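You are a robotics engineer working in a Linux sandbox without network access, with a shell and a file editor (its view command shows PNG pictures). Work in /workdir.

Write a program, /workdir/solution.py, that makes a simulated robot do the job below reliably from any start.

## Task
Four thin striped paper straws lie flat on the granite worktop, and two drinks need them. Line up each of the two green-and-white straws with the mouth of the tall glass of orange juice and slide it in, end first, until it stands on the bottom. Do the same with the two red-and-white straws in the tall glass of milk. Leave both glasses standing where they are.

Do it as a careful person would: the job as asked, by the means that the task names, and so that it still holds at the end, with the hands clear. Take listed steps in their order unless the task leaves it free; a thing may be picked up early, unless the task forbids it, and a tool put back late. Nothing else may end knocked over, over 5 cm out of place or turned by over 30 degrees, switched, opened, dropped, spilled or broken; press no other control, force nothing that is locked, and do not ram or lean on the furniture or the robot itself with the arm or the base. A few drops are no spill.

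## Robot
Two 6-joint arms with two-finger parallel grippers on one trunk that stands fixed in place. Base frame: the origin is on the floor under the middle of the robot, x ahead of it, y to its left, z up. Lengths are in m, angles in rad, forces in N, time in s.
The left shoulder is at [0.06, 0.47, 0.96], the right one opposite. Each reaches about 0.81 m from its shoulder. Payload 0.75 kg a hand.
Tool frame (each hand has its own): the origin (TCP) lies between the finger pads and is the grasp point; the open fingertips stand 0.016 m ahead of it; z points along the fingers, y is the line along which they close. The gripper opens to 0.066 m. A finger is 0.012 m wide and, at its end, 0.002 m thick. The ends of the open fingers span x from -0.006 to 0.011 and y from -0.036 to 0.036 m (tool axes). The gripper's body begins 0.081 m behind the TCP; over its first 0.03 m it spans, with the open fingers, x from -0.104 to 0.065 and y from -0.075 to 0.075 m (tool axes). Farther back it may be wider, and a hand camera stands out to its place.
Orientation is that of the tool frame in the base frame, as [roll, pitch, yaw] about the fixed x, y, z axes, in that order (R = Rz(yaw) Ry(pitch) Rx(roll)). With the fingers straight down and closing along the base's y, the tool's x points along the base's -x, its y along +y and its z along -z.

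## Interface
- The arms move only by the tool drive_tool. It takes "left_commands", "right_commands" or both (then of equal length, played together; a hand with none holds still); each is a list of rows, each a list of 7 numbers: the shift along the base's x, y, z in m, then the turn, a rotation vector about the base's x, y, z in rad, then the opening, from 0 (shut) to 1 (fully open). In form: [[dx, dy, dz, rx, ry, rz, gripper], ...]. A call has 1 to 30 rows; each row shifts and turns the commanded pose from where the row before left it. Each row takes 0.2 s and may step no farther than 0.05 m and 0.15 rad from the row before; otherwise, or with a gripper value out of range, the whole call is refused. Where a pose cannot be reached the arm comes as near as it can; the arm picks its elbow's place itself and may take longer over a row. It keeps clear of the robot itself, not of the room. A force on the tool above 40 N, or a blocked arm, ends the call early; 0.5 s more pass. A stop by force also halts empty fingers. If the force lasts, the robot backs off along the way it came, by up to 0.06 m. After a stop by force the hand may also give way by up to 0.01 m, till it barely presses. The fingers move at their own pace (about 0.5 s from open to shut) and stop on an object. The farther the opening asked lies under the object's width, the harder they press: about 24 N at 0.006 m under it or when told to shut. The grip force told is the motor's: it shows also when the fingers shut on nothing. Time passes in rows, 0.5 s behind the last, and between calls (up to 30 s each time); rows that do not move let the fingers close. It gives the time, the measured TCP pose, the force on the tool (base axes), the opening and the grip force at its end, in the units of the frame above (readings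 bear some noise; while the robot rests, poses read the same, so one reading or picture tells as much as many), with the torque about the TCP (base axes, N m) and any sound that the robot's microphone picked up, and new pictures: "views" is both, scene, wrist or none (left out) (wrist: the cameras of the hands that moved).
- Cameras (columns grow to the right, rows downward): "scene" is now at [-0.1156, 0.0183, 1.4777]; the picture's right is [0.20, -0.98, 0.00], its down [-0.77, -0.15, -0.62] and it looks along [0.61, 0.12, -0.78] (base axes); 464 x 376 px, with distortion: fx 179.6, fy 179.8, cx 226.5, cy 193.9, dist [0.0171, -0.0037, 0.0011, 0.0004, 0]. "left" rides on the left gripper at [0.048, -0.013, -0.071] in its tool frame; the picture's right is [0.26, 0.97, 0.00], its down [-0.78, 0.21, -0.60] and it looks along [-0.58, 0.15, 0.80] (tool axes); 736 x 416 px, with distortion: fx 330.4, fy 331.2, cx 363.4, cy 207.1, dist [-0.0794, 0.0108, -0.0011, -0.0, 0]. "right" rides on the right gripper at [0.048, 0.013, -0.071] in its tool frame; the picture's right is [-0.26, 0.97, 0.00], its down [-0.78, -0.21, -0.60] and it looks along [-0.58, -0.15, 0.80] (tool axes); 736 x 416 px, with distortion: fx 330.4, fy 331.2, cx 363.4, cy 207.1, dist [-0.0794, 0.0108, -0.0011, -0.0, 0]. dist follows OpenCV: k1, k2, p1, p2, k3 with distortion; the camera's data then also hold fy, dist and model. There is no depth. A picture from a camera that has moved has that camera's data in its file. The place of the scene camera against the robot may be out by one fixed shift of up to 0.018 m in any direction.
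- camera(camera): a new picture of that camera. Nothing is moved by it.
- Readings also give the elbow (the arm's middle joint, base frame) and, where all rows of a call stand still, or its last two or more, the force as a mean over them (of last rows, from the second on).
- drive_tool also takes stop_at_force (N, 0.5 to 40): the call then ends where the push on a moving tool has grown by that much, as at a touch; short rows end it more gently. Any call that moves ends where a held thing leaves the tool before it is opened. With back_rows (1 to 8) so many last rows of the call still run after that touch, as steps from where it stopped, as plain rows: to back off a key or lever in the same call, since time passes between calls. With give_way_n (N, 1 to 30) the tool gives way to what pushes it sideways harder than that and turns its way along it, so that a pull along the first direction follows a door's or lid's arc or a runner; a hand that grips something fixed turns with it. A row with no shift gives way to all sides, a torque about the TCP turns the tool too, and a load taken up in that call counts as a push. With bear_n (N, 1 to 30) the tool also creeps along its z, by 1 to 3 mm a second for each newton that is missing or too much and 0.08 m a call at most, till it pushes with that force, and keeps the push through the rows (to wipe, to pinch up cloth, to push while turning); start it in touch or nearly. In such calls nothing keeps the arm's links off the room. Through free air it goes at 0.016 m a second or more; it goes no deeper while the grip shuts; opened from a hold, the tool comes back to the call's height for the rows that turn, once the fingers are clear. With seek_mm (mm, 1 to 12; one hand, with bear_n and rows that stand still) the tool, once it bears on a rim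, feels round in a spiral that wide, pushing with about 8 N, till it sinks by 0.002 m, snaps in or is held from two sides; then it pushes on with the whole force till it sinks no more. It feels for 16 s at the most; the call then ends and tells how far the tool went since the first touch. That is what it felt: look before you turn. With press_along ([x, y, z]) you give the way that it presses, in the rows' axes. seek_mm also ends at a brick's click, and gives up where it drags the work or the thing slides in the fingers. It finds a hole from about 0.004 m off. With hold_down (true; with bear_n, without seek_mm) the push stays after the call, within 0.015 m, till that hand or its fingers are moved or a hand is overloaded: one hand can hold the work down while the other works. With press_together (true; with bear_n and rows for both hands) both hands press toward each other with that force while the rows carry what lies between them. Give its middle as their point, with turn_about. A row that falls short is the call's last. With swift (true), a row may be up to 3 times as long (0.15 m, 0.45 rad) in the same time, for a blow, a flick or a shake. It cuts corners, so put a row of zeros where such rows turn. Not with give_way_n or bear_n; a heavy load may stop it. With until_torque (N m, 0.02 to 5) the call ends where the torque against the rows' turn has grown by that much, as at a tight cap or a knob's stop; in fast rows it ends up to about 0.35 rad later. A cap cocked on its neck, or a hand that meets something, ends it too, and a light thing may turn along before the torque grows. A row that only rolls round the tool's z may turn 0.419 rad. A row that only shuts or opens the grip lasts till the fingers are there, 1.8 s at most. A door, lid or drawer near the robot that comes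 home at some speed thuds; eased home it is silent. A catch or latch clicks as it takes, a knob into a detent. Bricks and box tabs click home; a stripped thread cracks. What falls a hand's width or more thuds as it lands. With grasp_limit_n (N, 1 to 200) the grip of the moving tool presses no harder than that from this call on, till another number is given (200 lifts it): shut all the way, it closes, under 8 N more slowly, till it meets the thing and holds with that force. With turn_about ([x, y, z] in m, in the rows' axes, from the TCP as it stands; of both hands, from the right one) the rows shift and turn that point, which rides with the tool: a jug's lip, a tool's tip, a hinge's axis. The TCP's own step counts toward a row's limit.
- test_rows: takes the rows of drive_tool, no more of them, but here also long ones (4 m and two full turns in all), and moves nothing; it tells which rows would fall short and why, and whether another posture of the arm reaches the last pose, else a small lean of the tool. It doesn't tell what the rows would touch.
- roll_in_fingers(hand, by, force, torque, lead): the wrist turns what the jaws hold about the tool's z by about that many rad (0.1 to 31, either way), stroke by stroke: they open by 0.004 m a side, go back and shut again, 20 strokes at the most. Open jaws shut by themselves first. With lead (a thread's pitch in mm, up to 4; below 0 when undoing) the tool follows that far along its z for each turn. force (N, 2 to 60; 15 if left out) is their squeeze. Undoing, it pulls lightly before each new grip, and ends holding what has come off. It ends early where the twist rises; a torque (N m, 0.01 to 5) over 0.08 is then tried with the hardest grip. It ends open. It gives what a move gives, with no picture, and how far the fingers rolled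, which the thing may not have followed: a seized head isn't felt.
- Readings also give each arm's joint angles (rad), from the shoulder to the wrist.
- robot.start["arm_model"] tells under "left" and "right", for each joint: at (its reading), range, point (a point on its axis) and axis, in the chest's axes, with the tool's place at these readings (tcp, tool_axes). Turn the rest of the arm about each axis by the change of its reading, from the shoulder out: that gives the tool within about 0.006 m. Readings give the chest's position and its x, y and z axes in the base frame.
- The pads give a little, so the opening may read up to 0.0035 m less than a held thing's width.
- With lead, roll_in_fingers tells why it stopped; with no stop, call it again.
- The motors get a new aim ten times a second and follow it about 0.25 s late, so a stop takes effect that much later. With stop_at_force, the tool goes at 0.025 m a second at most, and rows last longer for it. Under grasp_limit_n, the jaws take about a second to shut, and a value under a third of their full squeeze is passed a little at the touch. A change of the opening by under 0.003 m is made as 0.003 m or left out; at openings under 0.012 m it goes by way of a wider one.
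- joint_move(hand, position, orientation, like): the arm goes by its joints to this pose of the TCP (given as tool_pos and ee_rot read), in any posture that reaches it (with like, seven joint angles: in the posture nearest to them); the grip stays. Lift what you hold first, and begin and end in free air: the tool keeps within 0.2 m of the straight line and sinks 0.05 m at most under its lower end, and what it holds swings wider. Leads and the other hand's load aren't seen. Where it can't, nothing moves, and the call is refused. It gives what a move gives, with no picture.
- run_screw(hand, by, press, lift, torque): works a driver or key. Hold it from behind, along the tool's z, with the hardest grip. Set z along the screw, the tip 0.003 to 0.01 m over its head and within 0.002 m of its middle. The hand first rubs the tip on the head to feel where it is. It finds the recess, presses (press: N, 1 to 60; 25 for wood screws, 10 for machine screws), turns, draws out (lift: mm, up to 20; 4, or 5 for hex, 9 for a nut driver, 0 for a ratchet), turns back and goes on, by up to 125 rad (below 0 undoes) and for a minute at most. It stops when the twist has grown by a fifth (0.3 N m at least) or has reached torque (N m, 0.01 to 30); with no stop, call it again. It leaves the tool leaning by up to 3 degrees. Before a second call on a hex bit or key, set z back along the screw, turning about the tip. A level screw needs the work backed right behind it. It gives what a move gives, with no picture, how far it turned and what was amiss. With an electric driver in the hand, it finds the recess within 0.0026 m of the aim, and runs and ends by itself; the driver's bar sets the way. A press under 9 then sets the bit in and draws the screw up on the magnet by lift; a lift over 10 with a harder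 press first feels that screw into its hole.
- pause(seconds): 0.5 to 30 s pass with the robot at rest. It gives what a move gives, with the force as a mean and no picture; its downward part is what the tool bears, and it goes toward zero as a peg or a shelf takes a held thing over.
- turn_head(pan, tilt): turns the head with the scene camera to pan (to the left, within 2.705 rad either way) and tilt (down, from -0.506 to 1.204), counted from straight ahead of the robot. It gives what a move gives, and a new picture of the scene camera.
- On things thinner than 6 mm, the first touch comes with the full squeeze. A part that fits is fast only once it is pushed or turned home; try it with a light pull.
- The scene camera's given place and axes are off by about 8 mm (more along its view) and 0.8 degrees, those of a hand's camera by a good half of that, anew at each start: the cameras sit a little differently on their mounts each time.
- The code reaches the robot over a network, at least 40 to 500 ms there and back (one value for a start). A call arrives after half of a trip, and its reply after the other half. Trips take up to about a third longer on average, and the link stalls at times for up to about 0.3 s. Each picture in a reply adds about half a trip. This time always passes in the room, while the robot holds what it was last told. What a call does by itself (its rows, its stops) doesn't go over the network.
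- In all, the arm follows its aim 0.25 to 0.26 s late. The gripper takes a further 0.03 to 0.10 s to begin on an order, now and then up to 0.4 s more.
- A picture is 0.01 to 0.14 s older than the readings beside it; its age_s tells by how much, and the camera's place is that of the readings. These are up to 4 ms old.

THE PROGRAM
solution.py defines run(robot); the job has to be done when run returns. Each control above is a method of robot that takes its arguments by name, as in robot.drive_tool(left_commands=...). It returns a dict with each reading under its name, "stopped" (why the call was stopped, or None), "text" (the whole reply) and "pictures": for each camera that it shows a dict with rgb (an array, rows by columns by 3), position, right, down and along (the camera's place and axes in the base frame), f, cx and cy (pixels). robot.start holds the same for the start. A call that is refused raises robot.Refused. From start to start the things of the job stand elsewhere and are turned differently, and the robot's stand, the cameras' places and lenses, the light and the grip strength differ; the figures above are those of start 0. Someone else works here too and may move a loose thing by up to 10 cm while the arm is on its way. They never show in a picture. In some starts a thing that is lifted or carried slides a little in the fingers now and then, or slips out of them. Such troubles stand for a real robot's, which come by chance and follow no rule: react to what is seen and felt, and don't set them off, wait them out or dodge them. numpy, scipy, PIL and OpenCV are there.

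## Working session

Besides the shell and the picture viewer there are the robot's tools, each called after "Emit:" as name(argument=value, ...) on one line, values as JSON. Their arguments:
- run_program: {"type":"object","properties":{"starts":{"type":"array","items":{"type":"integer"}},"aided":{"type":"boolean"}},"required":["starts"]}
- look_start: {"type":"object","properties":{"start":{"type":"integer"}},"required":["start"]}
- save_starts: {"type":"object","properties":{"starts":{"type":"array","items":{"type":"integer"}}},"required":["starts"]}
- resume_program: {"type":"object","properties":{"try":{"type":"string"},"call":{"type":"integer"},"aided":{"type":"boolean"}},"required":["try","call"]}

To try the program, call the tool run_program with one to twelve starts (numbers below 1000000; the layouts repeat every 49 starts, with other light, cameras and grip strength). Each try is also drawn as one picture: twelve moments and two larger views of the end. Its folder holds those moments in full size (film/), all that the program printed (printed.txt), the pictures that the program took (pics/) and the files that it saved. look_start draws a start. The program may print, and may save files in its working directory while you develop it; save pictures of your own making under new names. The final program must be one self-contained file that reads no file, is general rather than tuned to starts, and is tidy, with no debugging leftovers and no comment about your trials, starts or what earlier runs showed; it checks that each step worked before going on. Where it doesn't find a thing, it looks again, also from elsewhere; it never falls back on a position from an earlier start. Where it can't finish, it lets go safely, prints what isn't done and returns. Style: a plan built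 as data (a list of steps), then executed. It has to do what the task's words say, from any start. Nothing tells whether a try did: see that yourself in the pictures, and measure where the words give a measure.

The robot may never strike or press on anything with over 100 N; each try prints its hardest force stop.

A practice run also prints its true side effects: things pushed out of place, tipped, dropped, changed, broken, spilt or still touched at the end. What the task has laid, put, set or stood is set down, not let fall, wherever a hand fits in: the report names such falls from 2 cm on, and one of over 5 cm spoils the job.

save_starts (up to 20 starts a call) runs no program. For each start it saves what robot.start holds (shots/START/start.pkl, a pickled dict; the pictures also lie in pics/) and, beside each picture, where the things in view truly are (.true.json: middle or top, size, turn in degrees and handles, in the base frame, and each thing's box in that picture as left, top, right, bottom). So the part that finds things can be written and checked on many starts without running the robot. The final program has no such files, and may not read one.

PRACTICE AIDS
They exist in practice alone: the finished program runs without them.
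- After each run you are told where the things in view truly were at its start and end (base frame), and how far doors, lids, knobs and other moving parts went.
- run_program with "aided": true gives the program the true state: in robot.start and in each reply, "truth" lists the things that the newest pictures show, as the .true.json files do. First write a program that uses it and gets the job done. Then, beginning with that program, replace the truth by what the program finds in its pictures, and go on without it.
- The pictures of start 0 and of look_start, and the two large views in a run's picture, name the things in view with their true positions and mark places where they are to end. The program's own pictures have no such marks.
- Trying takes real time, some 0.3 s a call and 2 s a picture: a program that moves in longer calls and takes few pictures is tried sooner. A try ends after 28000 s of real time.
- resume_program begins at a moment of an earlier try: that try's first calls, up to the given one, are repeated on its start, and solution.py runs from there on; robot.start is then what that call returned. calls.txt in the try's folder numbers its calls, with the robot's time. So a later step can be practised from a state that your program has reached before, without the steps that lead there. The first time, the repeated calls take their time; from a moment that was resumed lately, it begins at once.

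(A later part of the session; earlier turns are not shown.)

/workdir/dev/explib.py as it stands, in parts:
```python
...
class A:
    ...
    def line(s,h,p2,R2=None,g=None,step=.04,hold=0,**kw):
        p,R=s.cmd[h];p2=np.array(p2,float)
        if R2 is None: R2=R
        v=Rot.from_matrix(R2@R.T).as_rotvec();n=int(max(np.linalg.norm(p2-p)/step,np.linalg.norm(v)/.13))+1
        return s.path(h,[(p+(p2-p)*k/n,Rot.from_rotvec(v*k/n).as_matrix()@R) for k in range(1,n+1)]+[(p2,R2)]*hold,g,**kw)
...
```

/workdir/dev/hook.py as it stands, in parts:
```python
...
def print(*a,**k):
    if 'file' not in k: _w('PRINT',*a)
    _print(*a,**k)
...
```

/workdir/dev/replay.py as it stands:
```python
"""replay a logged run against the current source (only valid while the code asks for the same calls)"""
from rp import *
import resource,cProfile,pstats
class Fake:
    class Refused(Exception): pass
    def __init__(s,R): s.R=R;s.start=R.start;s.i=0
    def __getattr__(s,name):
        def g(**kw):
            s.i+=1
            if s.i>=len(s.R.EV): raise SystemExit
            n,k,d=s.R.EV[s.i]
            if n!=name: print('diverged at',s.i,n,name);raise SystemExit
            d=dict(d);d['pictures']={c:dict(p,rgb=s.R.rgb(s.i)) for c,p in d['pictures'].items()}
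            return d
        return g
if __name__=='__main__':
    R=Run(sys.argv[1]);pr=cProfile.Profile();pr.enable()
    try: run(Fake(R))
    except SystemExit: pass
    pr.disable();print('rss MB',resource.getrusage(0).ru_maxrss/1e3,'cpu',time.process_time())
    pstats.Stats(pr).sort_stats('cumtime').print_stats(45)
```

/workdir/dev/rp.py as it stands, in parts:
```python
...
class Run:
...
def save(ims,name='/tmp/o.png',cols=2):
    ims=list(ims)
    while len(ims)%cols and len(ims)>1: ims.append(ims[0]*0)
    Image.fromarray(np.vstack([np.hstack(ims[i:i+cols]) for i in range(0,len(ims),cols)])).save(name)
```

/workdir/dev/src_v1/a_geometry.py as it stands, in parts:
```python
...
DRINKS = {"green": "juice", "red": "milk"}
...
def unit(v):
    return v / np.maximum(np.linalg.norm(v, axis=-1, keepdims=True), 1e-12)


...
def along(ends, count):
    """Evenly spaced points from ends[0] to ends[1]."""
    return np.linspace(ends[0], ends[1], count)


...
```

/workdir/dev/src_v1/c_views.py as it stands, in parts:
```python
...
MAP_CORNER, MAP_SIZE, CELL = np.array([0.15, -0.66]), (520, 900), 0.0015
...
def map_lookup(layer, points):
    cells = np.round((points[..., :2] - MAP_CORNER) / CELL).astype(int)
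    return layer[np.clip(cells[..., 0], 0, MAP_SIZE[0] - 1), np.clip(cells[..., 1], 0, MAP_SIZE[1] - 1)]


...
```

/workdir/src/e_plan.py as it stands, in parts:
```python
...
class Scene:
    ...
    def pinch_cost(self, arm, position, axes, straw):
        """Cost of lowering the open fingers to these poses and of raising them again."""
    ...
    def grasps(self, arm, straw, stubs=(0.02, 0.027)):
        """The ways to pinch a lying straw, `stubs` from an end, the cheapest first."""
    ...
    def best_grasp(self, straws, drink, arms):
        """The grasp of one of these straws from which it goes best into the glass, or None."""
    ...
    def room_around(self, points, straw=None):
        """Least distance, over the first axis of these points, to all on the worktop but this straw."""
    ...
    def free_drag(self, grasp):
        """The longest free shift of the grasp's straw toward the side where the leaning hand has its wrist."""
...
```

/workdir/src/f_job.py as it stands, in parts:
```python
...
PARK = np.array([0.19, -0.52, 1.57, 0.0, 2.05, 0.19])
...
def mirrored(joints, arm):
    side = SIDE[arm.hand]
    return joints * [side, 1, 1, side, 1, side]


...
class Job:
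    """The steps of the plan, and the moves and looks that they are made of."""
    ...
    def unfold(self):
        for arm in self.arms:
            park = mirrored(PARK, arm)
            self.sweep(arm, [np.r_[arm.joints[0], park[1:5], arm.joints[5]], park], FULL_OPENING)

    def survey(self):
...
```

```bash
cd /workdir/dev; cat > t59.py <<'EOF'
from replay import *
from PIL import Image
ims=[]
for name,colour in (('044_start8','red'),('044_start22','red'),('044_start27','green'),('044_start21','green')):
    R=Run(name);job=Job(Fake(R));job.unfold();job.survey();sc=job.scene
    for a in job.arms: a.read_joints=mirrored(PARK,a)
    s=max(sc.lying[colour],key=lambda s:min([x.cost for a in job.arms for x in sc.grasps(a,s)]+[99]))
    g=sc.best_grasp([s],DRINKS[colour],job.arms);p,A=g.pose
    shifts=np.outer(np.arange(0,.065,.005),unit(-A[2,1]*A[:,1]*[1,1,0]))
    print(name,s.round(3).tolist(),'roll',np.degrees(np.arcsin(A[2,1])).round(),'drag',sc.free_drag(g))
    pts=along(s,15)[:,None]+shifts
    print(' map ',(map_lookup(sc.worktop.room,pts).min(0)*1e3).round());print(' room',(sc.room_around(pts,s)*1e3).round());print(' cost',sc.pinch_cost(g.arm,p+shifts,np.array([A]*13),s).round(1))
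    best=[]
    for sh in shifts:
        t=s+sh;keep=sc.lying[colour];sc.lying[colour]=[t if x is s else x for x in keep]
        best.append(min([x.cost for a in job.arms for x in sc.grasps(a,t)]+[99]));sc.lying[colour]=keep
    print(' next',np.round(best,1))
    im=np.uint8(np.minimum(sc.worktop.room*4000,200)+55*(sc.worktop.room>0));im=np.dstack([im]*3)
    for c in DRINKS:
        for e in sc.lying[c]:
            a,b=[tuple(((x[:2]-MAP_CORNER)/CELL).astype(int)[::-1].tolist()) for x in e];cv2.line(im,a,b,(255,0,0) if c=='red' else (0,200,0),1)
    ims.append(im[40:440,150:750][::-1,::-1])
Image.fromarray(np.vstack([np.hstack(ims[:2]),np.hstack(ims[2:])])).save('/tmp/room.png')
EOF
python t59.py
```

```text
044_start8 [[0.658, -0.219, 0.903], [0.609, -0.028, 0.903]] roll -22.0 drag [-0.0194 -0.005  -0.    ]
 map  [28. 24. 20. 15. 13. 10. 10.  7.  6.  3.  2.  3.  3.]
 room [28. 24. 20. 15. 13. 10. 10.  7.  6.  3.  1.  3.  0.]
 cost [4.4 5.5 6.6 7.4 8.  9.2 9.2 9.9 9.6 9.1 8.2 7.2 5.6]
 next [17.5 14.4 12.2 12.3 12.3 12.1  7.2  4.6  4.3  4.3  4.3  4.2  3.8]
044_start22 [[0.681, -0.232, 0.903], [0.548, -0.087, 0.903]] roll 15.0 drag [-0.0221 -0.0202 -0.    ]
 map  [42. 40. 36. 31. 25. 20. 16. 10.  5.  0.  0.  0.  0.]
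 room [42. 40. 36. 31. 25. 20. 16. 10.  5.  0.  0.  0.  0.]
 cost [1.  0.4 0.1 0.  0.  0.  0.  0.  0.  0.  0.  0.  0. ]
 next [5.6 4.4 4.  3.8 3.7 3.6 1.6 1.1 0.8 0.6 0.6 0.6 0.6]
044_start27 [[0.445, 0.15, 0.903], [0.642, 0.163, 0.903]] roll 22.0 drag [-0.004   0.0599 -0.    ]
 map  [ 0.  2.  8. 12. 16. 22. 27. 32. 36. 37. 32. 26. 22.]
 room [ 0.  2.  8. 12. 16. 23. 27. 32. 36. 37. 32. 26. 22.]
 cost [0.6 0.4 0.3 0.1 0.3 0.6 1.1 1.8 2.4 3.  3.5 3.9 5. ]
 next [12.   9.8  7.7  5.2  4.4  3.2  2.3  1.8  1.6  1.4  1.1  1.   1. ]
044_start21 [[0.417, 0.028, 0.903], [0.614, 0.041, 0.903]] roll -15.0 drag [-0.004   0.0599 -0.    ]
 map  [ 0.  0.  0.  4.  9. 15. 20. 24. 30. 34. 39. 44. 50.]
 room [ 0.  0.  0.  4.  9. 15. 20. 24. 30. 34. 39. 43. 49.]
 cost [0.8 0.3 0.1 0.1 0.1 0.  0.  0.  0.  0.  0.  0.  0. ]
 next [4.7 3.6 2.4 1.6 1.1 0.9 0.8 0.6 0.3 0.3 0.2 0.2 0.1]
```

View /tmp/room.png

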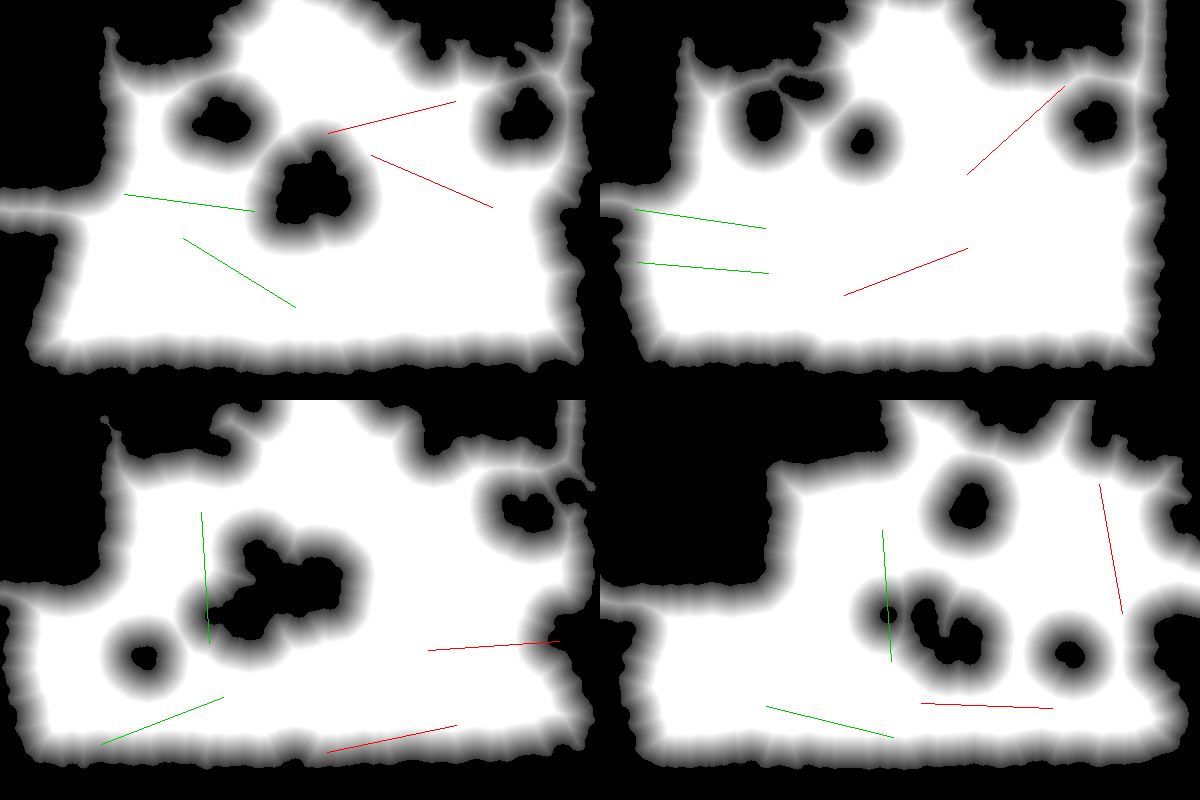

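```bash
cd /workdir; wc -l src/*.py; cat src/e_plan.py
```

```text
  141 src/a_geometry.py
   87 src/b_arm.py
  276 src/c_views.py
  216 src/d_find.py
  321 src/e_plan.py
  569 src/f_job.py
 1610 total


# ---------------------------------------------------------------- choosing the moves

LOOK_OPENING, PINCH_OPENING, RELEASE_OPENING = 0.036, 0.026, 0.018
HOVER, ENTRY_HEIGHT = 0.06, 0.03


def shortfall(value, wanted):
    """Cost that is zero from `wanted` upward and one at zero."""
    return (np.maximum(wanted - value, 0) / wanted) ** 2


def frame(first, second):
    """Axes whose first is `first` and whose second is as near to `second` as can be."""
    third = unit(np.cross(first, second))
    return np.stack(np.broadcast_arrays(first, np.cross(third, first), third), -1)


def holding_pose(load, far_end, axis, pointing):
    """Tool pose that puts the held straw's free end at `far_end`, its gripped end toward `axis`."""
    axes = frame(axis, pointing) @ frame(unit(load[0] - load[1]), UP).T
    return far_end - axes @ load[1], axes


def approach(axes):
    """The direction nearest to straight up along which a straw stays midway between the fingers."""
    return unit(UP - axes[..., 2:, 1] * axes[..., 1])


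@dataclass
class Grasp:
    arm: Arm
    straw: np.ndarray
    pose: tuple
    load: np.ndarray
    cost: float


@dataclass
class Insertion:
    """The way of the straw's foot from over the mouth to the bottom, and how it leans."""
    feet: np.ndarray
    leans: np.ndarray
    pointing: np.ndarray
    cost: float = 0.0

    def pose(self, load, share):
        foot, lean = (ends[0] + share * (ends[1] - ends[0]) for ends in (self.feet, self.leans))
        return holding_pose(load, foot, unit(lean), self.pointing)

    @property
    def withdrawal(self):
        return 0.06 * UP - 0.04 * self.pointing

    def retreat(self, load):
        position, axes = self.pose(load, 1.0)
        return position + self.withdrawal, axes


class Scene:
    """Where the things are, and which moves fit between them."""

    def __init__(self, arms):
        self.arms = arms
        self.worktop = None
        self.glasses = {}
        self.lying = {colour: [] for colour in DRINKS}
        self.standing = {drink: [] for drink in DRINKS.values()}
        self.failed_pinches = []

    def other(self, arm):
        return next(other for other in self.arms if other is not arm)

    def gaps(self, arm, joints, opening, load=None, other_poses=()):
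        """Clearance of the arm from known things, from the other arm, from clutter and from the top."""
        centres, radii = arm.balls(joints, opening)
        hand = len(hand_balls(opening))
        if load is not None:
            position, axes = arm.pose(joints)
            straw = position[..., None, :] + along(load, 9) @ np.swapaxes(axes, -1, -2)
            centres, radii = np.concatenate([straw, centres], -2), np.r_[[0.005] * 9, radii]
            hand += 9
        height = centres[..., 2]
        things = np.ones(height.shape) if self.glasses else height - RIM
        for mouth in self.glasses.values():
            aside = np.linalg.norm(centres[..., :2] - mouth[:2], axis=-1) - GLASS_RADIUS
            things = np.minimum(things, np.hypot(np.maximum(aside, 0), np.maximum(height - RIM, 0)))
        for straw in itertools.chain(*self.standing.values()):
            things = np.minimum(things, distance_to_segment(centres, straw) - STRAW_RADIUS)

        robot = np.ones(height.shape)
        robot[..., :hand] = np.hypot(np.maximum(centres[..., :hand, 0] - 0.13, 0),
                                     np.maximum(height[..., :hand] - 1.05, 0))
        other = self.other(arm)
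        for other_joints in [other.joints, *other_poses]:
            tip, axes, elbow, wrist = forward(other.hand, other_joints)
            body = tip - 0.1 * axes[:, 2]
            for ends, radius in (((elbow, wrist), 0.05), ((wrist, tip), 0.05),
                                 ((body - 0.05 * axes[:, 0], body + 0.001 * axes[:, 0]), 0.085)):
                robot = np.minimum(robot, distance_to_segment(centres, ends) - radius)

        room = map_lookup(self.worktop.to_clutter, centres) if self.worktop else 0
        clutter = np.hypot(room, np.maximum(height - TOP - CLUTTER_HEIGHT, 0))
        return [(gap - radii).min(-1) for gap in (things, robot, clutter, height - TOP)]

    @staticmethod
    def strain(arm, joints):
        """Cost of joints near their limits; prohibitive beyond them."""
        read = joints - arm.errors[:6]
        margin = np.minimum(read - JOINT_LOW, JOINT_HIGH - read)
        near = shortfall(margin, np.array([0.2, 0.05, 0.3, 0.2, 0.15, 0.15])).sum(-1)
        return np.minimum(near, 20) + 100 * (margin.min(-1) < 0)

    def route(self, arm, goal):
        """Joint angles to pass on the way to the goal, ending with it."""
        start, opening = arm.joints, max(arm.opening, arm.asked_opening)
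        shares = np.linspace(0, 1, 37)
        blend = np.maximum(1 - np.abs(3 * shares[:, None] - np.arange(4)), 0)
        straight = along([start, goal], 4)

        def nodes(detour):
            return straight + np.pad(detour.reshape(-1, 2, 6), ((0, 0), (1, 1), (0, 0)))

        def clearance(joints):
            things, robot, clutter, top = self.gaps(arm, joints, opening, arm.load)
            return np.minimum(np.minimum(things, robot - 0.01), top), clutter

        def stretch(joints):
            """With the elbow nearly straight, friction in the joints reads as a great force."""
            return shortfall(joints[..., 2] - JOINT_LOW[2], 0.4)

        def score(detour):
            joints = blend @ nodes(detour)
            firm, clutter = clearance(joints)
            steps = np.linalg.norm(np.diff(joints, axis=1) * [1, 1, 0.7, 0.3, 0.4, 0.2], axis=-1)
            risk = 30 * shortfall(firm, 0.05) + 6 * shortfall(clutter, 0.03) + 3 * stretch(joints)
            off_range = ~arm.reaches(nodes(detour)[:, 1:3]).all(-1)
            return -((steps * (1 + risk[:, 1:] + risk[:, :-1])).sum(-1) + 100 * off_range)

        detour = np.zeros(12)
        ends = clearance(np.array([start, goal]))[0]
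        firm, clutter = clearance(blend @ straight)
        if (firm.min() < min(0.05, ends.min() - 0.001) or clutter.min() < min(0.02, *clutter[[0, -1]])
                or stretch(straight[1:3]).max() > 0.1):
            spread = np.tile([0.2, 0.25, 0.2, 0.3, 0.3, 0.5], 2)
            detour = best_fit(score, np.vstack([detour, scatter(detour, spread, 200),
                                                scatter(detour, spread / 3, 100)]), 8)
        if clearance(blend @ nodes(detour)[0])[0].min() < min(0.012, ends.min() - 0.004):
            raise Trouble("there is no free way for the %s arm" % arm.hand)
        return nodes(detour)[0, 1:]

    def pinch_cost(self, arm, position, axes, straw):
        """Cost of lowering the open fingers to these poses and of raising them again."""
        back = HOVER * approach(axes)
        joints = arm.solve(position + np.array([0 * back, back / 2, back, 0 * back + HOVER * UP]), axes)
        things, robot, clutter, _ = self.gaps(arm, joints, PINCH_OPENING)
        cost = self.strain(arm, joints) + 8 * shortfall(things, 0.035) + 2 * shortfall(clutter, 0.02)
        cost = (cost + 100 * ((things < 0.008) | (robot < 0.01))).max(0)
        for failed in self.failed_pinches:
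            cost = cost + 3 * (np.linalg.norm(position - failed, axis=-1) < 0.02)
        for other in itertools.chain(*self.lying.values()):
            if other is not straw:
                for aside in (-0.5, 0, 0.5):
                    finger = position + axes @ (GRIP + [0, aside * PINCH_OPENING, 0])
                    cost = cost + 10 * shortfall(distance_to_segment(finger, other), 0.018)
        return cost

    def grasps(self, arm, straw, stubs=(0.02, 0.027)):
        """The ways to pinch a lying straw, `stubs` from an end, the cheapest first."""
        end, stub, pitch, roll = (grid.ravel() for grid in np.meshgrid(
            [0, 1], stubs, np.radians([0, -10, 10, -20, 20, -30, 30]),
            np.radians([0, -8, 8, -15, 15, -22, 22])))
        axis = unit(straw[1 - end] - straw[end])
        axes = frame(-axis, -UP) @ about(0, roll - np.pi / 2) @ about(1, -pitch)
        position = straw[end] + stub[:, None] * axis - axes @ GRIP
        cost = (self.pinch_cost(arm, position, axes, straw) + (pitch / 0.35) ** 2
                + np.abs(roll / 0.17) ** 3 + 0.5 * (stub != stubs[0]))
        return [Grasp(arm, straw, (position[i], axes[i]),
                      (straw[[end[i], 1 - end[i]]] - position[i]) @ axes[i], cost[i])
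                for i in np.argsort(cost) if cost[i] < 100]

    def insertion(self, arm, load, drink):
        """The cheapest way to slide the held straw into the glass, or None."""
        mouth, others = self.glasses[drink], self.standing[drink]
        outward = np.arctan2(*(mouth - SHOULDER[arm.hand])[1::-1])
        shares = np.array([0, 0.18, 0.4, 0.6, 0.8, 1.0])[:, None, None]

        def build(choice):
            pointing = heading(outward + choice[..., 0])
            entry, crossing, seat = (choice[..., i:i + 1] * pointing
                                     + choice[..., i + 1:i + 2] * np.cross(UP, pointing)
                                     for i in (2, 4, 6))
            first, last = UP - choice[..., 1:2] * pointing, UP + (crossing - seat) / (RIM - BOTTOM)
            feet = np.array([mouth + entry + ENTRY_HEIGHT * first, mouth + seat + (BOTTOM - RIM) * UP])
            return Insertion(feet, np.array([first, last]), pointing)

        def cost(choice):
            way = build(choice)
            position, axes = way.pose(load, shares)
            joints = arm.solve(np.concatenate([position, [way.retreat(load)[0]]]), axes[[*range(6), 5]])
            things, robot, clutter, _ = self.gaps(arm, joints, RELEASE_OPENING)
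            total = (self.strain(arm, joints) + 8 * shortfall(things, 0.022) + shortfall(clutter, 0.02)
                     + 100 * ((things < 0.003) | (robot < 0.01))).max(0)
            total += 100 * (np.abs(np.diff(joints, axis=0)).max((0, 2)) > 0.8)
            foot, top = (position + axes @ end for end in load[::-1])
            to_rim = np.clip((RIM - foot[..., 2:]) / (top - foot)[..., 2:], 0, 1)
            for point, weight in ((foot, 4), (foot + to_rim * (top - foot), 6)):
                wall = BORE_RADIUS - STRAW_RADIUS - np.linalg.norm((point - mouth)[1:, :, :2], axis=-1)
                total += (weight * shortfall(wall, 0.022) + 100 * (wall < 0.004)).max(0)
            for other in others:
                apart = distance_to_segment(along([foot, top], 25), other).min((0, 1)) - 2 * STRAW_RADIUS
                total += 8 * shortfall(apart, 0.014)
                tipping = (way.leans[1] - UP) @ unit((other[1] - other[0]) * [1, 1, 0])
                total += 1.5 * np.minimum(shortfall(-tipping, 0.03), 4)
            if not others:
                # The first straw is to tip away from the hand, which leaves room for the second.
                total += 1.5 * np.minimum(shortfall(choice[:, 4] - choice[:, 6], 0.012), 2)
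            change = np.linalg.norm(way.leans[1] - way.leans[0], axis=-1)
            return total + 0.2 * choice[:, 0] ** 2 + 2 * choice[:, 1] ** 2 + 3 * change ** 2

        choice = best_fit(lambda choice: -cost(choice),
                          scatter(np.r_[0, 0.1, np.zeros(6)], [0.8, 0.15] + [0.007] * 6, 700), 12)
        way = build(choice)
        way.cost = cost(choice[None])[0]
        return way if way.cost < 100 else None

    def best_grasp(self, straws, drink, arms):
        """The grasp of one of these straws from which it goes best into the glass, or None."""
        best, lowest, known = None, 40.0, {}
        options = [grasp for arm in arms for straw in straws for grasp in self.grasps(arm, straw)
                   if np.linalg.norm(self.glasses[drink] - SHOULDER[arm.hand]) < 0.85]
        for grasp in sorted(options, key=lambda grasp: grasp.cost):
            if grasp.cost + 1 > lowest:
                break
            key = (grasp.arm, *np.round(grasp.load[1] / 0.004))
            if key not in known:
                way = self.insertion(grasp.arm, grasp.load, drink)
                known[key] = way.cost if way else np.inf
            if grasp.cost + known[key] < lowest:
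                best, lowest = grasp, grasp.cost + known[key]
        return best

    def room_around(self, points, straw=None):
        """Least distance, over the first axis of these points, to all on the worktop but this straw."""
        room = map_lookup(self.worktop.room, points)
        for other in itertools.chain(*self.lying.values()):
            if other is not straw:
                room = np.minimum(room, distance_to_segment(points, other))
        for mouth in self.glasses.values():
            room = np.minimum(room, np.linalg.norm((points - mouth)[..., :2], axis=-1) - GLASS_RADIUS)
        return room.min(0)

    def free_drag(self, grasp):
        """The longest free shift of the grasp's straw toward the side where the leaning hand has its wrist."""
        position, axes = grasp.pose
        shifts = np.outer(np.arange(0, 0.065, 0.005), unit(-axes[2, 1] * axes[:, 1] * [1, 1, 0]))
        room = self.room_around(along(grasp.straw, 15)[:, None] + shifts, grasp.straw)
        cost = self.pinch_cost(grasp.arm, position + shifts, np.array([axes] * len(shifts)), grasp.straw)
        blocked = (room < min(room[0], 0.012)) | (cost >= 100)
        return shifts[max(np.argmax(np.r_[blocked, True]) - 1, 0)]

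    def resting_place(self, arm, load, drink):
        """Tool pose that lays the held straw on bare granite, where it can be taken for the glass."""
        x, y, yaw = (grid.ravel() for grid in np.meshgrid(
            np.arange(0.33, 0.6, 0.035), np.arange(-0.35, 0.36, 0.035), np.arange(16) * np.pi / 8))
        ends = lying_ends(x, y, yaw)
        room = self.room_around(along(np.swapaxes(ends, 0, 1), 9))
        position, axes = holding_pose(load, ends[:, 1], -heading(yaw), -UP)
        cost = self.pinch_cost(arm, position, axes, None) + 20 * shortfall(room, 0.07) + 100 * (room < 0.015)
        taker = min(self.arms, key=lambda one: np.linalg.norm(self.glasses[drink] - SHOULDER[one.hand]))
        reach = np.linalg.norm((ends - SHOULDER[taker.hand])[..., :2], axis=-1).min(1)
        best = np.argmin(cost + 60 * np.maximum(np.abs(reach - 0.42) - 0.08, 0))
        if cost[best] >= 100:
            raise Trouble("there is no place to lay the straw down")
        return position[best], axes[best]

    def viewpoint(self, arm, points, other_poses=(), avoid=()):
        """Joint angles from which the arm's camera sees these points well, away from `avoid`."""
        middle, (eye, eye_axes) = points.mean(0), arm.true_mount()
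        free = np.float32(~arm.finger_mask(FULL_OPENING))
        free = cv2.erode(free, disc(3), borderValue=0)
        other = self.other(arm)
        balls = [other.balls(joints, other.opening) for joints in [other.joints, *other_poses[:1]]]
        balls += [(mouth + np.outer([-0.12, -0.08, -0.04, 0, 0.04], UP), [GLASS_RADIUS] * 5)
                  for mouth in self.glasses.values() if np.linalg.norm((mouth - middle)[:2]) > 0.05]
        blockers, sizes = (np.concatenate(part) for part in zip(*balls))
        inward = np.arctan2(*(middle - SHOULDER[arm.hand])[1::-1])

        def build(choice):
            bearing, dip, distance, roll, tip = np.moveaxis(choice, -1, 0)
            sight = np.cos(dip)[..., None] * heading(inward + bearing) - np.sin(dip)[..., None] * UP
            camera = frame(sight, -UP)[..., [2, 1, 0]] * [-1, 1, 1] @ about(2, roll) @ about(0, tip)
            axes, place = camera @ eye_axes.T, middle - distance[..., None] * sight
            return arm.solve(place - axes @ eye, axes), place, camera

        def cost(choice):
            joints, place, camera = build(choice)
            sights = points - place[:, None]
            seen = sample(free, (arm.lens.pixels(sights @ camera) - 1.5) / 4)
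            towards = blockers - place[:, None]
            ahead = np.clip(towards @ np.swapaxes(unit(sights), 1, 2), 0,
                            np.linalg.norm(sights, axis=-1)[:, None])
            seen *= ((towards ** 2).sum(-1)[..., None] - ahead ** 2 > sizes[:, None] ** 2).all(1)
            things, robot, clutter, top = self.gaps(arm, joints, FULL_OPENING, None, other_poses)
            total = 12 * (1 - seen.mean(-1)) + self.strain(arm, joints)
            for gap in (things, robot, clutter, top):
                total += 8 * shortfall(gap, 0.07) + 100 * (gap < 0.03)
            for old in avoid:
                total += 6 * shortfall(np.linalg.norm(place - old, axis=-1), 0.2)
            if other.load is not None:
                # A held straw swings about the line along which the fingers close.
                total += 3 * shortfall(np.abs(unit(middle - place) @ other.pose()[1][:, 1]), 0.5)
            total += 3 * shortfall(place[:, 2] - RIM, 0.2) + 0.05 * np.abs(joints - arm.joints).sum(-1)
            return total + ((choice[:, 2] - 0.32) / 0.12) ** 2 + ((choice[:, 1] - 0.7) / 0.6) ** 2

        guesses = scatter(np.array([0, 0.7, 0.36, 0, 0]), [0.7, 0.25, 0.07, 2.0, 0.2], 1000)
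        choice = best_fit(lambda choice: -cost(choice), guesses, 10)
        if cost(choice[None])[0] >= 100:
            raise Trouble("the %s camera finds no place to look from" % arm.hand)
        return build(choice)[0]
```

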